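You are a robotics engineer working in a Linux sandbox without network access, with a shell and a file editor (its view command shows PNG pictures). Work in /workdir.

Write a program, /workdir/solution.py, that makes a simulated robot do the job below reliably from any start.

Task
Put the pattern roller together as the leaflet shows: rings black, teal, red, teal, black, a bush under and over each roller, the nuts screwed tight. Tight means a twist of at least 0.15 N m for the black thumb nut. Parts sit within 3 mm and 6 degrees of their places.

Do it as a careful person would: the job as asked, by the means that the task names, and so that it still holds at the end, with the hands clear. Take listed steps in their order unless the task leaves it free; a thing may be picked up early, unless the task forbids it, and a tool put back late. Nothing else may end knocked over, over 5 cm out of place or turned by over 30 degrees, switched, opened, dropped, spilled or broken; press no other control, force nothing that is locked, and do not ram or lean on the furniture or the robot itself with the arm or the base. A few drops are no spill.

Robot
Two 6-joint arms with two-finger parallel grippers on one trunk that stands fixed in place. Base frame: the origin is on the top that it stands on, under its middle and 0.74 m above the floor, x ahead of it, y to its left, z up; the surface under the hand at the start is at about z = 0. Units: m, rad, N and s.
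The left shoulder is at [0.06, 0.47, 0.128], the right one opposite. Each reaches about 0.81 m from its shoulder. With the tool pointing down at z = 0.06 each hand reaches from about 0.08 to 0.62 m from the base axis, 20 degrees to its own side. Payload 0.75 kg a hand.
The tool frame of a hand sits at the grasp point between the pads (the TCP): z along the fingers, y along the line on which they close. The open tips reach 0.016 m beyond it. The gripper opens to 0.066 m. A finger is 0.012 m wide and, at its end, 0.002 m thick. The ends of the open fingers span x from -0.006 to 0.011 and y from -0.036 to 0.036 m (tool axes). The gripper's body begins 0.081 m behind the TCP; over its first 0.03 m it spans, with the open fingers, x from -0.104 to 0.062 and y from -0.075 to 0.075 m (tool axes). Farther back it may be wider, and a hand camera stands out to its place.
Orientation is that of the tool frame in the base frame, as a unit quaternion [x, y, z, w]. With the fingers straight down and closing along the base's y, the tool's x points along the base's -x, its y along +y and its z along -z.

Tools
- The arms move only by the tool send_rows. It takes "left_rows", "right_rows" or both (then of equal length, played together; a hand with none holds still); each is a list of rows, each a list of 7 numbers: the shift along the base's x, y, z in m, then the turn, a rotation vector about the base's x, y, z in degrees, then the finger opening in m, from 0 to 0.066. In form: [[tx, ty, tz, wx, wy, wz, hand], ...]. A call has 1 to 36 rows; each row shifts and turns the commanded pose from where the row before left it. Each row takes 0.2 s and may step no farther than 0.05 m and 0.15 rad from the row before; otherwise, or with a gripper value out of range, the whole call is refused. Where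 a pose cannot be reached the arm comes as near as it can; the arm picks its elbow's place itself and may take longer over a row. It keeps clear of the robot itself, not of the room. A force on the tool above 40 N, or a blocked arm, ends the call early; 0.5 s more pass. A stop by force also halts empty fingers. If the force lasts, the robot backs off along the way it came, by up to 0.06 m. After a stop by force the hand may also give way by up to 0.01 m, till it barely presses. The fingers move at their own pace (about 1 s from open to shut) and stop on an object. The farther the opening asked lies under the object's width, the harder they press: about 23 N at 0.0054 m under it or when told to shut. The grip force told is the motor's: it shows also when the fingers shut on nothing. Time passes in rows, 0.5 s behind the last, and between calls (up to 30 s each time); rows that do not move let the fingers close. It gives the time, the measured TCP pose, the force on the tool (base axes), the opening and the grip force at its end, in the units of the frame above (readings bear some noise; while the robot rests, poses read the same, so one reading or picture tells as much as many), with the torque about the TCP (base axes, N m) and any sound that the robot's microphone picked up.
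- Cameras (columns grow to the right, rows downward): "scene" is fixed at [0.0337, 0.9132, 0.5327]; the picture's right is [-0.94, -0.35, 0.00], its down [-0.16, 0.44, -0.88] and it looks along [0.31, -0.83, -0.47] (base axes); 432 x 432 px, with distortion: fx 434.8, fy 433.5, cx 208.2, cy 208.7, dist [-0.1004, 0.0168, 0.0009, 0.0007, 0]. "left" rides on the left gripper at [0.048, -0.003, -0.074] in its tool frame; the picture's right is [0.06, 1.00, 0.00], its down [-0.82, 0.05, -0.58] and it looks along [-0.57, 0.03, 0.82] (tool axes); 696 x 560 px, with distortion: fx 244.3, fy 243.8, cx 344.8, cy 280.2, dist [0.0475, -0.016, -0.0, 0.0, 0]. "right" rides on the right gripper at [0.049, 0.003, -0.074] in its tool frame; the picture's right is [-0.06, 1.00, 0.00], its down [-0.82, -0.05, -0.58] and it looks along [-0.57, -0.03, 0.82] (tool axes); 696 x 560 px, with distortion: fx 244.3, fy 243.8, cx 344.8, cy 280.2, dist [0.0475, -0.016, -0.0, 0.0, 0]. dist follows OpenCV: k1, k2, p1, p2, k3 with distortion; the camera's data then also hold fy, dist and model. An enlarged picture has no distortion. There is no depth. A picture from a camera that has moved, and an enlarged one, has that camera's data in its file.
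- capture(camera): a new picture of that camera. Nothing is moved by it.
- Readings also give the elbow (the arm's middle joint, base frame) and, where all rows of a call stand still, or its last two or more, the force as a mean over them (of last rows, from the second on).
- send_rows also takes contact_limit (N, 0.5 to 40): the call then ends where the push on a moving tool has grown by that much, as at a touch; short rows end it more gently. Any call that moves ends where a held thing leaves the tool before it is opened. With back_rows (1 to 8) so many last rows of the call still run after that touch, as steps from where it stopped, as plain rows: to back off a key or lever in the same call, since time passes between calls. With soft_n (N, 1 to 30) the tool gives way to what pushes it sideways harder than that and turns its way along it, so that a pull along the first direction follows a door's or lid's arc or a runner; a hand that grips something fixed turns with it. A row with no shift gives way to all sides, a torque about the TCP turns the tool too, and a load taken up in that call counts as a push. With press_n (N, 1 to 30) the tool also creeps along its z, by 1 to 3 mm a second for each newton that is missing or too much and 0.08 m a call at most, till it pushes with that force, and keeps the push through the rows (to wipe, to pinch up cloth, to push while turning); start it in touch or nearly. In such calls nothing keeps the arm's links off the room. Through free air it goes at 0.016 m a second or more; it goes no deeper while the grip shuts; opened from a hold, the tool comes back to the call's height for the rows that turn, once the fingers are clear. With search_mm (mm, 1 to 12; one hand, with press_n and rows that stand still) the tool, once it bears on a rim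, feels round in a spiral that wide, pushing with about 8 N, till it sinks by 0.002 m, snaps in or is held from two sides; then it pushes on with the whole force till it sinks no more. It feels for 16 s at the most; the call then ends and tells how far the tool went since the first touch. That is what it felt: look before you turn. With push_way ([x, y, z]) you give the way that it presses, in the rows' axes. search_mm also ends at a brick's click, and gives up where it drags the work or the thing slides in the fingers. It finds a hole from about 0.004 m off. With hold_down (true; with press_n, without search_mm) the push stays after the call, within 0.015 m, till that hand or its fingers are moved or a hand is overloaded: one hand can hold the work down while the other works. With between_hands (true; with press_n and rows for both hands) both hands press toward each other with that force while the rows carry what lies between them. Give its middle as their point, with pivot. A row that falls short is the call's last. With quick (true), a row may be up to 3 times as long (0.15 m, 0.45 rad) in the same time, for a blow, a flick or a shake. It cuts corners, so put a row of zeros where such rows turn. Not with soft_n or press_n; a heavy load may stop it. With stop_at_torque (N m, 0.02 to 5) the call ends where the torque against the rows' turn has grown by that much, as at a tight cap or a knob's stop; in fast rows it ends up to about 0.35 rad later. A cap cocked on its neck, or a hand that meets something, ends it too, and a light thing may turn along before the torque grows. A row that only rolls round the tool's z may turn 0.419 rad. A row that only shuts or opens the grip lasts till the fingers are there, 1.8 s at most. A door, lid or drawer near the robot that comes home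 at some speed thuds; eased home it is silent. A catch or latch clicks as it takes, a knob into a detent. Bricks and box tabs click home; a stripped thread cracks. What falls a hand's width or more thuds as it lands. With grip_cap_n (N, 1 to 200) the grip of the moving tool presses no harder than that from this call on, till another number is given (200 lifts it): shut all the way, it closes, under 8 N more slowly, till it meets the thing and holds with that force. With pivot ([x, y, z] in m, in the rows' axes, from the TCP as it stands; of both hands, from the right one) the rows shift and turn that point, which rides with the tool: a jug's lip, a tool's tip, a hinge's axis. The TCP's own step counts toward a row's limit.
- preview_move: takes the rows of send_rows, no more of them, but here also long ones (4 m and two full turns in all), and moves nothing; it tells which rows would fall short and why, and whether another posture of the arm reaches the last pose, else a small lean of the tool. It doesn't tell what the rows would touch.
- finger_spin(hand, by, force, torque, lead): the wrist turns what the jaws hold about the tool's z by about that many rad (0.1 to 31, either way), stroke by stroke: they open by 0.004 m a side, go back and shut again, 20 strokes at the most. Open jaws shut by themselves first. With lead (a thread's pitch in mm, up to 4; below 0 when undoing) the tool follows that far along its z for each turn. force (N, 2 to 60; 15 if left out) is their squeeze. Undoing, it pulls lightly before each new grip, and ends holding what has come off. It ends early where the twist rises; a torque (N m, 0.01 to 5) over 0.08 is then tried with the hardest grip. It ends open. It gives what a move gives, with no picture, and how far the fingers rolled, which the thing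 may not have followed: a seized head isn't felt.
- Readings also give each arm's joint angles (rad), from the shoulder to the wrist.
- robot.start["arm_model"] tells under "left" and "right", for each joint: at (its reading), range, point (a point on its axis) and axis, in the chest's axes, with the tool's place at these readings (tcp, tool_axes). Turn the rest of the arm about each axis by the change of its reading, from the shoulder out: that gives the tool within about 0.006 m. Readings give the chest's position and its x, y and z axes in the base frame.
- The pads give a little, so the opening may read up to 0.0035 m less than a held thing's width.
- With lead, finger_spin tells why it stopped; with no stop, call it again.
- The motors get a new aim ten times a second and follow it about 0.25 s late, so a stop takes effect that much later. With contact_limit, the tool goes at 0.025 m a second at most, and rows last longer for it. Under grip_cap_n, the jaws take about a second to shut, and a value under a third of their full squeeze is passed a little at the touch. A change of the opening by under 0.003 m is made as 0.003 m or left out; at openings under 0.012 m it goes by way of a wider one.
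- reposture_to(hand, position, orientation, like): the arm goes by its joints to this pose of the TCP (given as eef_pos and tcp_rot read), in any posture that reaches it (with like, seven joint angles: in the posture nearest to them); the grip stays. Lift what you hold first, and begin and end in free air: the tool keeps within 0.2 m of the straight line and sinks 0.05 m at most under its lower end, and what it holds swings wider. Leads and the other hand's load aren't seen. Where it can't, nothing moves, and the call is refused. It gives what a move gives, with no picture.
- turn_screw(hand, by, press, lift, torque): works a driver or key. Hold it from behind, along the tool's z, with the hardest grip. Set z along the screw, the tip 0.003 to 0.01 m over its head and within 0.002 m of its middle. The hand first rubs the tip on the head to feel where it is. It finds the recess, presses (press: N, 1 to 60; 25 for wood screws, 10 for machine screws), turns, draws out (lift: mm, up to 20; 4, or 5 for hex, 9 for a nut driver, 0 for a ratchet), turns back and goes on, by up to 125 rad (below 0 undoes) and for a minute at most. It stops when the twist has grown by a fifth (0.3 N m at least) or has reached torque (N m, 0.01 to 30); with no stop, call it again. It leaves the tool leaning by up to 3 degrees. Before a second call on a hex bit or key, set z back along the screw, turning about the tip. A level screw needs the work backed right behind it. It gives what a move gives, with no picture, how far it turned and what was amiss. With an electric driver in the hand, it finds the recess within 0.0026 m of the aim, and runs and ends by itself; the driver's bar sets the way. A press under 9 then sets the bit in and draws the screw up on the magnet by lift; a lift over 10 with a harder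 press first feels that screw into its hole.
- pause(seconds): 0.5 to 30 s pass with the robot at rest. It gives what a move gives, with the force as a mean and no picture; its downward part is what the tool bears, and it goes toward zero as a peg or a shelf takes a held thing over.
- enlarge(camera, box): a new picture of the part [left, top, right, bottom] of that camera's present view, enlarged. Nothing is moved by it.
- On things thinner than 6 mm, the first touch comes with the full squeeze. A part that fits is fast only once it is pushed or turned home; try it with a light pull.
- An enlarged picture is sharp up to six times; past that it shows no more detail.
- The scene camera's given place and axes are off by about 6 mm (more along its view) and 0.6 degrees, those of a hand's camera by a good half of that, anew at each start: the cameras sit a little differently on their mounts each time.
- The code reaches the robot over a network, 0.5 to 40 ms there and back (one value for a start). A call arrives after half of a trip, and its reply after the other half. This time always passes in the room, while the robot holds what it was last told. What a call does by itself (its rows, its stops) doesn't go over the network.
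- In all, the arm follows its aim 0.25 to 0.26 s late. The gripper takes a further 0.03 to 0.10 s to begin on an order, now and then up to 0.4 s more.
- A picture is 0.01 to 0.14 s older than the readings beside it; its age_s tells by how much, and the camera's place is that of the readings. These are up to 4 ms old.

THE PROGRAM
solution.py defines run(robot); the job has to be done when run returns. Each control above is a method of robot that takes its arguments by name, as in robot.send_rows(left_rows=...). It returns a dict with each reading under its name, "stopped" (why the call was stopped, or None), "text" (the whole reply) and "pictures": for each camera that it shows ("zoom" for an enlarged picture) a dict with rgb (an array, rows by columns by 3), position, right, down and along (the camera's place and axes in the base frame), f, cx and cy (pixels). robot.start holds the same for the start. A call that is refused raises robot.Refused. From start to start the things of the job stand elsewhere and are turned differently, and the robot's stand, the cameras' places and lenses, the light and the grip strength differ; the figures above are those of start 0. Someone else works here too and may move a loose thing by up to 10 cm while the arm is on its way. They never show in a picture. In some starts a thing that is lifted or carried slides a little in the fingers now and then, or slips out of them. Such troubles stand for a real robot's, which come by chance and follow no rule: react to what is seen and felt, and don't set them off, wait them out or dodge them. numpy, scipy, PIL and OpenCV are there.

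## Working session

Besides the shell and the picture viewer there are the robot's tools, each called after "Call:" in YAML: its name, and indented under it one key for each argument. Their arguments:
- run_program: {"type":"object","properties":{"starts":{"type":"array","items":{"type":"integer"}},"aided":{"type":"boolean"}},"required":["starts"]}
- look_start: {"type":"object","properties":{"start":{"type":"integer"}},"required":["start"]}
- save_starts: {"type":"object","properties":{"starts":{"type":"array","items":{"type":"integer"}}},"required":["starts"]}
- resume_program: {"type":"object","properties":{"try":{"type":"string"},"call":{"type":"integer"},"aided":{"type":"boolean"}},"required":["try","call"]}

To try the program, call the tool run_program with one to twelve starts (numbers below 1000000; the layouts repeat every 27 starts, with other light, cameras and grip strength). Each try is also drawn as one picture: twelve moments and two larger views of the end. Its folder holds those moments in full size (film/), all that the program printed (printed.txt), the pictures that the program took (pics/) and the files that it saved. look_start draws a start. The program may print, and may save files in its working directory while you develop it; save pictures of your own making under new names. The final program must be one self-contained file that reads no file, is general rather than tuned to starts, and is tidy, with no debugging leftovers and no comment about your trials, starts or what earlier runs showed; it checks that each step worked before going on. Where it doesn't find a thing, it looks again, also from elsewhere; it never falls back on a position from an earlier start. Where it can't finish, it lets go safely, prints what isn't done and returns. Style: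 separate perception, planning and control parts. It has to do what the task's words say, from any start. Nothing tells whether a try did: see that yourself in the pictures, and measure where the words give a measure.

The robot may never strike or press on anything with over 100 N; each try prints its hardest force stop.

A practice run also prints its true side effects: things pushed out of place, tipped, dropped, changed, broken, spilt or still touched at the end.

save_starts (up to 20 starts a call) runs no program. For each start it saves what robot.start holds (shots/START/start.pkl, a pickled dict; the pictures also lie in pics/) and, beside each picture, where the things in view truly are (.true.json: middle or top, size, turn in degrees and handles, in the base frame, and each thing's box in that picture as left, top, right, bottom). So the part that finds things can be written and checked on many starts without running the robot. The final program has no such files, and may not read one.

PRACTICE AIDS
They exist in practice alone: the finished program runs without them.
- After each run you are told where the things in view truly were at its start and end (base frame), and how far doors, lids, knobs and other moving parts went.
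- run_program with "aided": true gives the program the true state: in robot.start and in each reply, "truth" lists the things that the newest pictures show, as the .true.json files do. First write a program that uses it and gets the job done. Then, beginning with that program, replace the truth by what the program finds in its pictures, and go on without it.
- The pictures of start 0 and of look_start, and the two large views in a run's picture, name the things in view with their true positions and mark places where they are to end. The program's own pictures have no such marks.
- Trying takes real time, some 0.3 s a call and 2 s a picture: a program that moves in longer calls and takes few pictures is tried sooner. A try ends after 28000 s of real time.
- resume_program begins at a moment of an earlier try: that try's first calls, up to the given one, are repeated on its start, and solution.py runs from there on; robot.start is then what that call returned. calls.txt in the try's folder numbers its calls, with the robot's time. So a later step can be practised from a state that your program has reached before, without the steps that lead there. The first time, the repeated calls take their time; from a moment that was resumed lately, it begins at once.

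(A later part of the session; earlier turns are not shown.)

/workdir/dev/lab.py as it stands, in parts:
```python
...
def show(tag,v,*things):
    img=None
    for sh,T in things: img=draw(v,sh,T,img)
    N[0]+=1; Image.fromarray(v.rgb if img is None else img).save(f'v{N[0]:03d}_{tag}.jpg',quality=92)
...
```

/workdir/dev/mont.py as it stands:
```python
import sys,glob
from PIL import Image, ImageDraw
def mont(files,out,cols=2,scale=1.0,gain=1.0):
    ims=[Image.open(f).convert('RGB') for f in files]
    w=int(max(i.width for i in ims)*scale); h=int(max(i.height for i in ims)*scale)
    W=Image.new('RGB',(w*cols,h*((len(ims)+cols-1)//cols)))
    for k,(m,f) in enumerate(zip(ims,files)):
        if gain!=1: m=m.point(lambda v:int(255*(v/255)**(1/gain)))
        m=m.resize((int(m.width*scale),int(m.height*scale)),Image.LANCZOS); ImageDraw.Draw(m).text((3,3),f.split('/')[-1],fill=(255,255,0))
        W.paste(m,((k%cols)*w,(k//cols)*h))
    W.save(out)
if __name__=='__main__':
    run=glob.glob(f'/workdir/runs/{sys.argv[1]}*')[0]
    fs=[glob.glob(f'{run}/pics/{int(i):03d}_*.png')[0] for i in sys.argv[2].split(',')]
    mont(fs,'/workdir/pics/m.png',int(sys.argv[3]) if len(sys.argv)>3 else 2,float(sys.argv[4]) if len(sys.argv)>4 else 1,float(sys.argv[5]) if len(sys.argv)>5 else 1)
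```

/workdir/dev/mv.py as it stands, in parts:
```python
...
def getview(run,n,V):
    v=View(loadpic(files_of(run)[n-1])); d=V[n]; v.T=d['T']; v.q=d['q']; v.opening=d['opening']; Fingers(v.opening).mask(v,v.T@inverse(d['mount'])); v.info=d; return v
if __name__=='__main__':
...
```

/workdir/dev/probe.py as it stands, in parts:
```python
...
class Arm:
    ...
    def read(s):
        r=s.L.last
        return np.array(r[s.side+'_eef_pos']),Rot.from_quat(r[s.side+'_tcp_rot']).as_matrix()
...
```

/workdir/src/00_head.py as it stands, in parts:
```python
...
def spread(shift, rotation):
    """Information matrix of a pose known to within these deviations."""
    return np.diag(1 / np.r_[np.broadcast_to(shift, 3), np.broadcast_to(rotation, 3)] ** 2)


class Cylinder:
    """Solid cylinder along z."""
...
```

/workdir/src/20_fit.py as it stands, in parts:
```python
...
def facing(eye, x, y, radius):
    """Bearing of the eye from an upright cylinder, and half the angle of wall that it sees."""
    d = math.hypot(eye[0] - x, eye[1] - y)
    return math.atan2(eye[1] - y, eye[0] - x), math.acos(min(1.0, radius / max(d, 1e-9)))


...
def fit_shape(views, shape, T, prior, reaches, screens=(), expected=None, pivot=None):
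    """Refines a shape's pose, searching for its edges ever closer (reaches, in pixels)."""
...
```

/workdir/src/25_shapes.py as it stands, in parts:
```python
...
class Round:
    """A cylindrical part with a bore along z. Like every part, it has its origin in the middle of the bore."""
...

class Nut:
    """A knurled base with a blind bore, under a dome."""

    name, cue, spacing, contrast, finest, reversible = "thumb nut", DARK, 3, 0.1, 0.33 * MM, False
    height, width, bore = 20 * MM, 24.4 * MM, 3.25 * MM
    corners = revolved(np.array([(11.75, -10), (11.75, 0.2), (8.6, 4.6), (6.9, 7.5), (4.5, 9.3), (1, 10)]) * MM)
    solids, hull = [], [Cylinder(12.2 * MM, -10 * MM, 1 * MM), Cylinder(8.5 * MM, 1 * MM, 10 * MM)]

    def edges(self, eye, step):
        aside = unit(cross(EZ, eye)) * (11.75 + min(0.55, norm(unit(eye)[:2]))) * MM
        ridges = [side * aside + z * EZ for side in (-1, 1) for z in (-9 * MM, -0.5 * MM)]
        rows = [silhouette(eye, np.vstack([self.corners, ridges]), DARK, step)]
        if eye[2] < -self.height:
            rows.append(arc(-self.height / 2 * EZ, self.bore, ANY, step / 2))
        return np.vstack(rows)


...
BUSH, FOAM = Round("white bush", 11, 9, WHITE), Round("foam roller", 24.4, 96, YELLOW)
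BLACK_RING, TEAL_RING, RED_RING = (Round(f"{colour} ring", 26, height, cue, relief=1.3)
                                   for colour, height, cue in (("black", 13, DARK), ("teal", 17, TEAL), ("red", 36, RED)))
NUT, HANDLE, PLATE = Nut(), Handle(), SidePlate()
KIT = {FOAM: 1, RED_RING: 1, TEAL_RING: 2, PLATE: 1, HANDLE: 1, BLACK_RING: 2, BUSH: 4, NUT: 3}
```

View /workdir/pics/m.png

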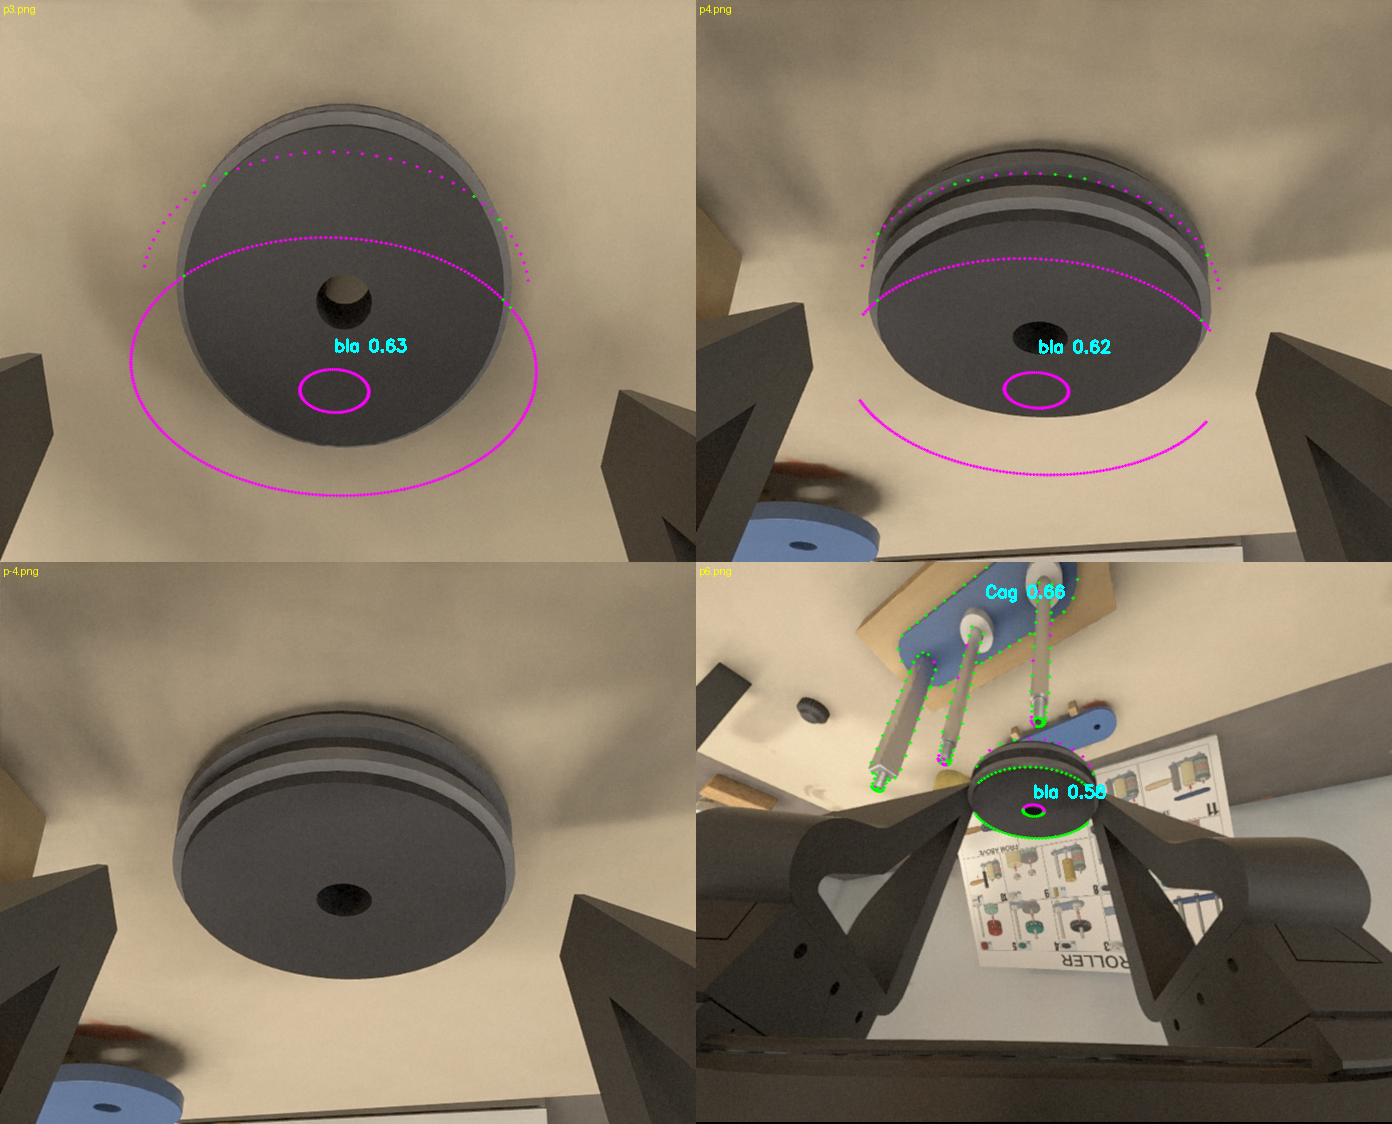

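```bash
cd /workdir && sed -i 's/v=View(loadpic(files_of(run)\[n-1\]))/v=View(loadpic(files_of(run)[-len(V):][n-1]))/' dev/mv.py && python3 - <<'E'
s=open('src/25_shapes.py').read()
s=s.replace('''class Nut:''','''class Ribbed(Round):
    """A ring with two ribs round it."""

    RIB = (2.2 * MM, 4.2 * MM)

    def __init__(self, *arguments, **options):
        super().__init__(*arguments, **options)
        self.solids += [Cylinder(self.width / 2, *sorted(np.multiply(way, self.RIB))) for way in (-1, 1)]

    def edges(self, eye, step):
        way, (bearing, half) = math.copysign(1, eye[2]), facing(eye, 0, 0, self.radius)
        face, inner, outer = (way * z * EZ for z in (self.height / 2, *self.RIB))
        rows = [arc(face, self.bore, ANY, step / 2), arc(face, self.radius, ANY, step), arc(outer, self.width / 2, ANY, step),
                arc(outer, self.radius, ANY, 2 * step, bearing - half, 2 * half), arc(-outer, self.width / 2, DARK, step, bearing - half, 2 * half)]
        rows[-1][:, 8] = -way
        return np.vstack(rows)


class Nut:''').replace("        face, inner, outer = (way * z * EZ for z in (self.height / 2, *self.RIB))","        face, outer = way * self.height / 2 * EZ, way * self.RIB[1] * EZ")
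a=s.index('BLACK_RING, TEAL_RING, RED_RING = '); b=s.index('NUT, HANDLE, PLATE =')
s=s[:a]+'''BLACK_RING = Ribbed("black ring", 26, 13, DARK, relief=1.3)
TEAL_RING, RED_RING = Round("teal ring", 26, 17, TEAL, relief=1.3), Round("red ring", 26, 36, RED, relief=1.3)
'''+s[b:]
open('src/25_shapes.py','w').write(s)
E
cat > /tmp/t4.py <<'E'
import sys; sys.path.insert(0,'/workdir/dev')
from mv import *
from scipy.optimize import minimize
D=[]
for run in('015_start2','016_start2'):
    run='/workdir/runs/'+run; V,F=pickle.load(open(run+'/views.pkl','rb'))
    for n in F:
        for key,(sc,c,T,T0) in F[n].items():
            if key[0]=='black ring' and sc>.5 and c>250: v=getview(run,n,V); D.append([v,v.T@T,n])
D=D[:3]+D[3::2]; print([d[2] for d in D])
def cost(p,pr=False):
    Ribbed.RIB=(p[0]*MM,p[1]*MM); sh=Ribbed('b',p[3],13,DARK,relief=p[2]); sh.bore=p[4]*MM; t=0
    for d in D:
        f=fit_shape([d[0]],sh,d[1],spread(.003,.1),[13,7,4,3] if pr else [4,3]); t+=f.score
        if pr: print(d[2],'%.2f'%f.score,gap(d[1],f.T)[:3]*1e3,f.T[:3,3]*1e3,gap(d[1],f.T)[3:]/DEG); d[1]=f.T
    return -t
x0=np.array([2.2,4.2,1.3,26,4.5]); cost(x0,1); r=minimize(cost,x0,method='Nelder-Mead',options=dict(maxfev=120,initial_simplex=np.vstack([x0,x0+.3*np.eye(5)]))); print(np.round(r.x,2).tolist(),r.fun); cost(r.x,1)
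sh=Ribbed('b',r.x[3],13,DARK,relief=r.x[2]); os.chdir('/tmp/o'); os.system('rm -f v*')
for d in D[-4:]: show('k',d[0],(sh,d[1]))
mont(sorted(glob.glob('v*')),'/workdir/pics/m.png',2,.9)
E
python3 /tmp/t4.py
```

```text
[35, 36, 37, 39, 43, 67, 69, 72, 3, 6]
35 0.68 [-0.4 -0.3  1.2] [ 50. 138.  22.] [-1.3  1.3 -0. ]
36 0.50 [-0.5  0.2  0.4] [ 49.2 138.2  21.7] [-0.   0.3 -0. ]
37 0.49 [ 1.2 -0.3 -0.7] [ 53.9 138.   36.2] [-0.1 -0.6  0. ]
39 0.45 [ 1.2 -0.7 -0.9] [ 17.9  42.1 195.4] [-0.3 -0.7  0.1]
43 0.46 [ 1.3 -0.7 -0.9] [ 17.3  41.7 199.4] [-0.2 -0.8  0.1]
67 0.48 [ 0.  -0.   0.2] [-46.4 408.   17.7] [-0. -0.  0.]
69 0.47 [-0.   0.1 -0.1] [-45.5 408.9  34.3] [-0.4 -0.   0. ]
72 0.56 [-0.1  0.2  0.5] [ -0.1  53.6 140. ] [ 0.4  0.  -0. ]
3 0.51 [-0.4  0.1  0.3] [ 49.5 137.9  21.7] [-0.   0.2 -0. ]
6 0.45 [ 1.1 -0.6 -0.8] [ 17.   43.3 193.2] [-0.3 -0.6  0.1]
[2.38, 3.71, 1.6, 26.23, 4.42] -6.0589779316327945
35 0.73 [ 0.6  0.6 -2.1] [ 50.6 138.5  19.9] [-0.1  0.5 -0. ]
36 0.56 [ 1.6 -0.5 -1.2] [ 50.8 137.7  20.5] [-0.  -0.4  0. ]
37 0.62 [ 0.5 -0.2 -0.3] [ 54.4 137.8  35.9] [-0.   0.1  0. ]
39 0.59 [ 0.4 -0.2 -0.3] [ 18.3  41.9 195. ] [0.1 0.1 0. ]
43 0.60 [ 0.2 -0.2 -0.2] [ 17.6  41.5 199.1] [-0.   0.3  0. ]
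67 0.59 [-0.1  0.3 -1.8] [-46.5 408.2  15.9] [ 0.5  0.1 -0. ]
69 0.57 [-0.  -0.1 -0.4] [-45.5 408.8  33.8] [ 0.2 -0.1  0. ]
72 0.63 [ 0.5 -0.8 -1.7] [  0.4  52.9 138.3] [-0.6 -0.5  0. ]
3 0.57 [ 1.5 -0.4 -1.1] [ 51.  137.5  20.6] [-0.  -0.3  0. ]
6 0.59 [ 0.5 -0.3 -0.4] [ 17.4  43.  192.8] [0.1 0.1 0. ]
```

```bash
cd /workdir && wc -l src/* dev/*.py && cat src/00_head.py src/10_arm.py
```

```text
   181 src/00_head.py
   155 src/10_arm.py
   244 src/20_fit.py
   214 src/25_shapes.py
    84 src/30_sight.py
   216 src/35_parts.py
   215 src/40_plan.py
   171 src/45_grasp.py
   174 src/50_control.py
   383 src/60_job.py
    51 dev/dims.py
    29 dev/geo1.py
    51 dev/geo2.py
    40 dev/geo3.py
    40 dev/geo4.py
    55 dev/geo5.py
    20 dev/kin.py
    73 dev/lab.py
    27 dev/lagfit.py
    15 dev/mont.py
    17 dev/mv.py
    40 dev/offline.py
    60 dev/probe.py
    30 dev/quick.py
    28 dev/replay.py
    14 dev/truth.py
  2627 total
"""Assembles the pattern roller: bushes, rings, foam roller, handle, side plate and thumb nuts."""
import os

os.environ.setdefault("OPENBLAS_NUM_THREADS", "1")

import copy
import functools
import itertools
import math
from collections import namedtuple

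import cv2
import numpy as np
from scipy.spatial.transform import Rotation

cv2.setNumThreads(1)

MM = 0.001
DEG = math.pi / 180
EX, EY, EZ = np.eye(3)


class Trouble(Exception):
    """A step did not work out."""


# ======================================================================================
# Geometry
# ======================================================================================

def unit(v):
    v = np.asarray(v, float)
    return v / np.maximum(np.linalg.norm(v, axis=-1, keepdims=True), 1e-12)


def norm(v):
    return float(np.linalg.norm(v))


def cross(a, b):
    return np.array([a[1] * b[2] - a[2] * b[1], a[2] * b[0] - a[0] * b[2], a[0] * b[1] - a[1] * b[0]])


def skew(v):
    return np.array([[0, -v[2], v[1]], [v[2], 0, -v[0]], [-v[1], v[0], 0]])


def turn(v):
    """Rotation matrix of a rotation vector."""
    return cv2.Rodrigues(np.asarray(v, float))[0]


def turn_vector(R):
    """Rotation vector of a rotation matrix."""
    v = np.array([R[2, 1] - R[1, 2], R[0, 2] - R[2, 0], R[1, 0] - R[0, 1]]) / 2
    sine, cosine = norm(v), (np.trace(R) - 1) / 2
    if cosine < -0.99:
        return Rotation.from_matrix(R).as_rotvec()
    return v if sine < 1e-9 else v * math.atan2(sine, cosine) / sine


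def angle(a, b):
    return math.atan2(norm(cross(a, b)), float(np.dot(a, b)))


def swing(a, b):
    """Shortest rotation that takes direction a to direction b."""
    axis = cross(a, b)
    if norm(axis) < 1e-9:
        axis = cross(a, EX if abs(unit(a)[0]) < 0.9 else EY)
    return turn(unit(axis) * angle(a, b))


def pose(p=(0, 0, 0), R=None):
    T = np.eye(4)
    T[:3, 3] = p
    if R is not None:
        T[:3, :3] = R
    return T


def inverse(T):
    return pose(-T[:3, :3].T @ T[:3, 3], T[:3, :3].T)


def apply(T, X):
    return np.asarray(X, float) @ T[:3, :3].T + T[:3, 3]


def shifted(T, d):
    return pose(T[:3, 3] + d, T[:3, :3])


def nudged(T, x, pivot=None):
    """T shifted by x[:3] and turned by x[3:] about the pivot, both in the outer frame's axes."""
    pivot = T[:3, 3] if pivot is None else pivot
    R = turn(x[3:])
    return pose(R @ (T[:3, 3] - pivot) + pivot + x[:3], R @ T[:3, :3])


def gap(A, B):
    """Shift and turn that take pose A to pose B."""
    return np.r_[B[:3, 3] - A[:3, 3], turn_vector(B[:3, :3] @ A[:3, :3].T)]


def spread(shift, rotation):
    """Information matrix of a pose known to within these deviations."""
    return np.diag(1 / np.r_[np.broadcast_to(shift, 3), np.broadcast_to(rotation, 3)] ** 2)


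class Cylinder:
    """Solid cylinder along z."""

    def __init__(self, radius, z0, z1, x=0.0, y=0.0):
        self.radius, self.half = radius, (z1 - z0) / 2
        self.centre, self.reach = np.array([x, y, (z0 + z1) / 2]), math.hypot(radius, self.half)

    def distance(self, X):
        d = X - self.centre
        a, b = np.hypot(d[..., 0], d[..., 1]) - self.radius, np.abs(d[..., 2]) - self.half
        return np.hypot(np.maximum(a, 0), np.maximum(b, 0)) + np.minimum(np.maximum(a, b), 0)

    def blocks(self, eye, X, grow):
        """Which of the sight lines from the eye to the points X pass through it."""
        o, d = eye - self.centre, X - eye
        a = d[:, 0] ** 2 + d[:, 1] ** 2 + 1e-15
        b = (d[:, 0] * o[0] + d[:, 1] * o[1]) / a
        disc = b * b - (o[0] ** 2 + o[1] ** 2 - (self.radius + grow) ** 2) / a
        root = np.sqrt(np.maximum(disc, 0))
        dz = np.where(np.abs(d[:, 2]) < 1e-12, 1e-12, d[:, 2])
        t0, t1 = (-self.half - grow - o[2]) / dz, (self.half + grow - o[2]) / dz
        enter, leave = np.maximum(-b - root, np.minimum(t0, t1)), np.minimum(-b + root, np.maximum(t0, t1))
        return (disc > 0) & (np.maximum(enter, 0) < np.minimum(leave, 1))

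    def surface(self, step):
        a = np.linspace(0, 2 * math.pi, max(6, int(2 * math.pi * self.radius / step)), endpoint=False)
        rim = np.c_[np.cos(a), np.sin(a), 0 * a] * self.radius
        levels = np.linspace(-self.half, self.half, 2 + int(2 * self.half / step))
        return np.vstack([rim + z * EZ for z in levels] + [EZ * self.half, -EZ * self.half]) + self.centre


class Box:
    def __init__(self, low, high):
        self.centre, self.half = np.add(high, low) / 2, np.subtract(high, low) / 2
        self.reach = norm(self.half)

    def distance(self, X):
        d = np.abs(X - self.centre) - self.half
        return np.linalg.norm(np.maximum(d, 0), axis=-1) + np.minimum(d.max(-1), 0)

    def blocks(self, eye, X, grow):
        o, d = eye - self.centre, X - eye
        d = np.where(np.abs(d) < 1e-12, 1e-12, d)
        t0, t1 = (-self.half - grow - o) / d, (self.half + grow - o) / d
        return np.maximum(np.minimum(t0, t1).max(1), 0) < np.minimum(np.maximum(t0, t1).min(1), 1)

    def surface(self, step):
        axes = [np.linspace(-h, h, 2 + int(2 * h / step)) for h in self.half]
        X = np.stack(np.meshgrid(*axes), -1).reshape(-1, 3)
        return X[(np.abs(X) > self.half - 1e-9).any(1)] + self.centre


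class Placed:
    """A solid with a pose of its own."""

    def __init__(self, solid, T):
        self.solid, self.T, self.back = solid, T, inverse(T)
        self.centre, self.reach = apply(T, solid.centre), solid.reach

    def distance(self, X):
        return self.solid.distance(apply(self.back, X))

    def blocks(self, eye, X, grow):
        return self.solid.blocks(apply(self.back, eye), apply(self.back, X), grow)

    def surface(self, step):
        return apply(self.T, self.solid.surface(step))


def rod_between(a, b, radius):
    return Placed(Cylinder(radius, -radius, norm(b - a) + radius), pose(a, swing(EZ, b - a)))


# ======================================================================================
# Arm model
# ======================================================================================

MOVING_JOINTS = [0, 1, 3, 4, 5, 6]


def about_z(a):
    c, s = math.cos(a), math.sin(a)
    return np.array([[c, -s, 0], [s, c, 0], [0, 0, 1]])


def about_y(a):
    c, s = math.cos(a), math.sin(a)
    return np.array([[c, 0, s], [0, 1, 0], [-s, 0, c]])


def wrap(a):
    return (a + math.pi) % (2 * math.pi) - math.pi


class Chain:
    """Ideal kinematics of one arm. Joint angles count right-handed about z, y, y, z, y, z."""

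    def __init__(self, model, chest):
        points = np.array(model["point"])[MOVING_JOINTS] + chest
        hand = math.copysign(1, model["axis"][0][2])
        self.signs = np.array([hand, 1, 1, hand, 1, hand])
        self.limits = np.sort(np.array(model["range"])[MOVING_JOINTS] * self.signs[:, None], axis=1)
        at = np.array(model["at"])[MOVING_JOINTS] * self.signs
        self.shoulder = points[1]
        upper = about_z(at[0]).T @ (points[2] - points[1])
        self.upper, self.lean = norm(upper), math.atan2(upper[0], upper[2]) - at[1]
        self.fore = norm(points[4] - points[2])
        self.tool = norm(np.array(model["tcp"]) + chest - points[4])

    def links(self, q):
        """The elbow, the wrist and the tool's pose."""
        base = about_z(q[0])
        elbow = self.shoulder + base @ about_y(q[1] + self.lean)[:, 2] * self.upper
        fore = base @ about_y(q[1] + q[2])
        wrist = elbow + fore[:, 2] * self.fore
        R = fore @ about_z(q[3]) @ about_y(q[4]) @ about_z(q[5])
        return elbow, wrist, pose(wrist + R[:, 2] * self.tool, R)

    def forward(self, q):
        return self.links(q)[2]

    def solve(self, T, near=None):
        """Joint angles for a tool pose, elbow up and wrist unflipped; None if it is out of reach."""
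        w = T[:3, 3] - T[:3, 2] * self.tool - self.shoulder
        d = norm(w)
        if not abs(self.upper - self.fore) + 0.05 < d < self.upper + self.fore:
            return None
        waist, aim = math.atan2(w[1], w[0]), math.atan2(math.hypot(w[0], w[1]), w[2])
        upper = aim - math.acos((self.upper ** 2 + d * d - self.fore ** 2) / (2 * self.upper * d))
        fore = aim + math.acos((self.fore ** 2 + d * d - self.upper ** 2) / (2 * self.fore * d))
        W = (about_z(waist) @ about_y(fore)).T @ T[:3, :3]
        q = np.array([waist, upper - self.lean, fore - upper + self.lean, math.atan2(W[1, 2], W[0, 2]),
                      math.acos(max(-1.0, min(1.0, W[2, 2]))), math.atan2(W[2, 1], -W[2, 0])])
        return q if near is None else near + wrap(q - near)

    def margin(self, q):
        """How far the joints are from their nearest end."""
        return float(min((q - self.limits[:, 0]).min(), (self.limits[:, 1] - q).min()))

    def axes(self, q):
        """A point on each joint's axis, and the axes."""
        elbow, wrist, T = self.links(q)
        base = about_z(q[0])
        fore = base @ about_y(q[1] + q[2])
        points = np.array([self.shoulder, self.shoulder, elbow, wrist, wrist, wrist])
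        return points, np.array([EZ, base[:, 1], base[:, 1], fore[:, 2], fore @ about_z(q[3])[:, 1], T[:3, 2]])


class Kinematics:
    """Where the tool truly is for given joint readings. It learns from measured camera poses."""

    DOUBT = np.r_[0.01, 0.03, 0.04, 0.05, 0.05, 0.09, 30 * MM, 30 * MM, 6 * MM, 0.012, 0.012, 0.1,
                  [1.5 * MM] * 3, [0.007] * 3]
    UNMODELLED = np.linalg.inv(spread(0.9 * MM, 0.003))
    LEAST_BEND, LEAST_PITCH, LEAST_MARGIN = 0.16, 0.3, 0.04

    def __init__(self, chain, mount):
        self.chain, self.mount = chain, mount
        self.restart(pose())

    def restart(self, stand):
        """Forgets what was learnt. stand is the robot's base in the world."""
        self.stand, self.samples = stand, []
        self.covariance = np.diag(self.DOUBT ** 2)
        self.set_errors(np.zeros(18))

    def set_errors(self, errors):
        self.errors, self.offset = errors, errors[:6]
        self.base = nudged(self.stand, errors[6:12], apply(self.stand, self.chain.shoulder))
        self.tip = nudged(pose(), errors[12:])
        self.from_base, self.from_tip = inverse(self.base), inverse(self.tip)

    def tool(self, q):
        return self.base @ self.chain.forward(q + self.offset) @ self.tip

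    def camera(self, q):
        return self.tool(q) @ self.mount

    def links(self, q):
        """The shoulder, the elbow, the wrist and the tool's pose."""
        elbow, wrist, T = self.chain.links(q + self.offset)
        return (*apply(self.base, [self.chain.shoulder, elbow, wrist]), self.base @ T @ self.tip)

    def solve(self, T, slack=0.0):
        """Joint readings that put the tool at T; None where the arm can't work there."""
        q = self.chain.solve(self.from_base @ T @ self.from_tip)
        if q is None:
            return None
        q = wrap(q - self.offset)
        return q if self.ease(q) > -slack else None

    def ease(self, q):
        """How far a posture is from the joints' ends, a stretched elbow and a straight wrist."""
        bend = q[2] + min(self.offset[2], 0) - self.chain.lean
        return min(self.chain.margin(q) - self.LEAST_MARGIN, bend - self.LEAST_BEND, q[4] - self.LEAST_PITCH)

    def slopes(self, q):
        """How the camera's pose changes with each error."""
        points, axes = self.chain.axes(q + self.offset)
        points, axes, T = apply(self.base, points), axes @ self.base[:3, :3].T, self.tool(q)
        eye, R = apply(T, self.mount[:3, 3]), T[:3, :3]
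        J = np.zeros((6, 18))
        J[:3, :6], J[3:, :6] = np.cross(axes, eye - points).T, axes.T
        J[:, 6:12] = np.eye(6)
        J[:3, 9:12] = -skew(eye - points[0])
        J[:3, 12:15], J[:3, 15:], J[3:, 15:] = R, -skew(eye - T[:3, 3]) @ R, R
        return J

    def doubt(self, q):
        """Covariance of the camera's pose."""
        J = self.slopes(q)
        return J @ self.covariance @ J.T + self.UNMODELLED

    def learn(self, q, camera, information):
        weight = np.linalg.inv(np.linalg.inv(information + spread(0.05, 0.3)) + self.UNMODELLED)
        self.samples.append((q, camera, weight))
        for _ in range(3 if len(self.samples) < 8 else 1):
            H = np.diag(self.DOUBT ** -2.0)
            pull = -H @ self.errors
            for at, seen, W in self.samples:
                J, miss = self.slopes(at), gap(self.camera(at), seen)
                if len(self.samples) > 5:
                    W = W / (1 + miss @ W @ miss / 25)
                H, pull = H + J.T @ W @ J, pull + J.T @ W @ miss
            self.covariance = np.linalg.inv(H)
            self.set_errors(self.errors + self.covariance @ pull)
```

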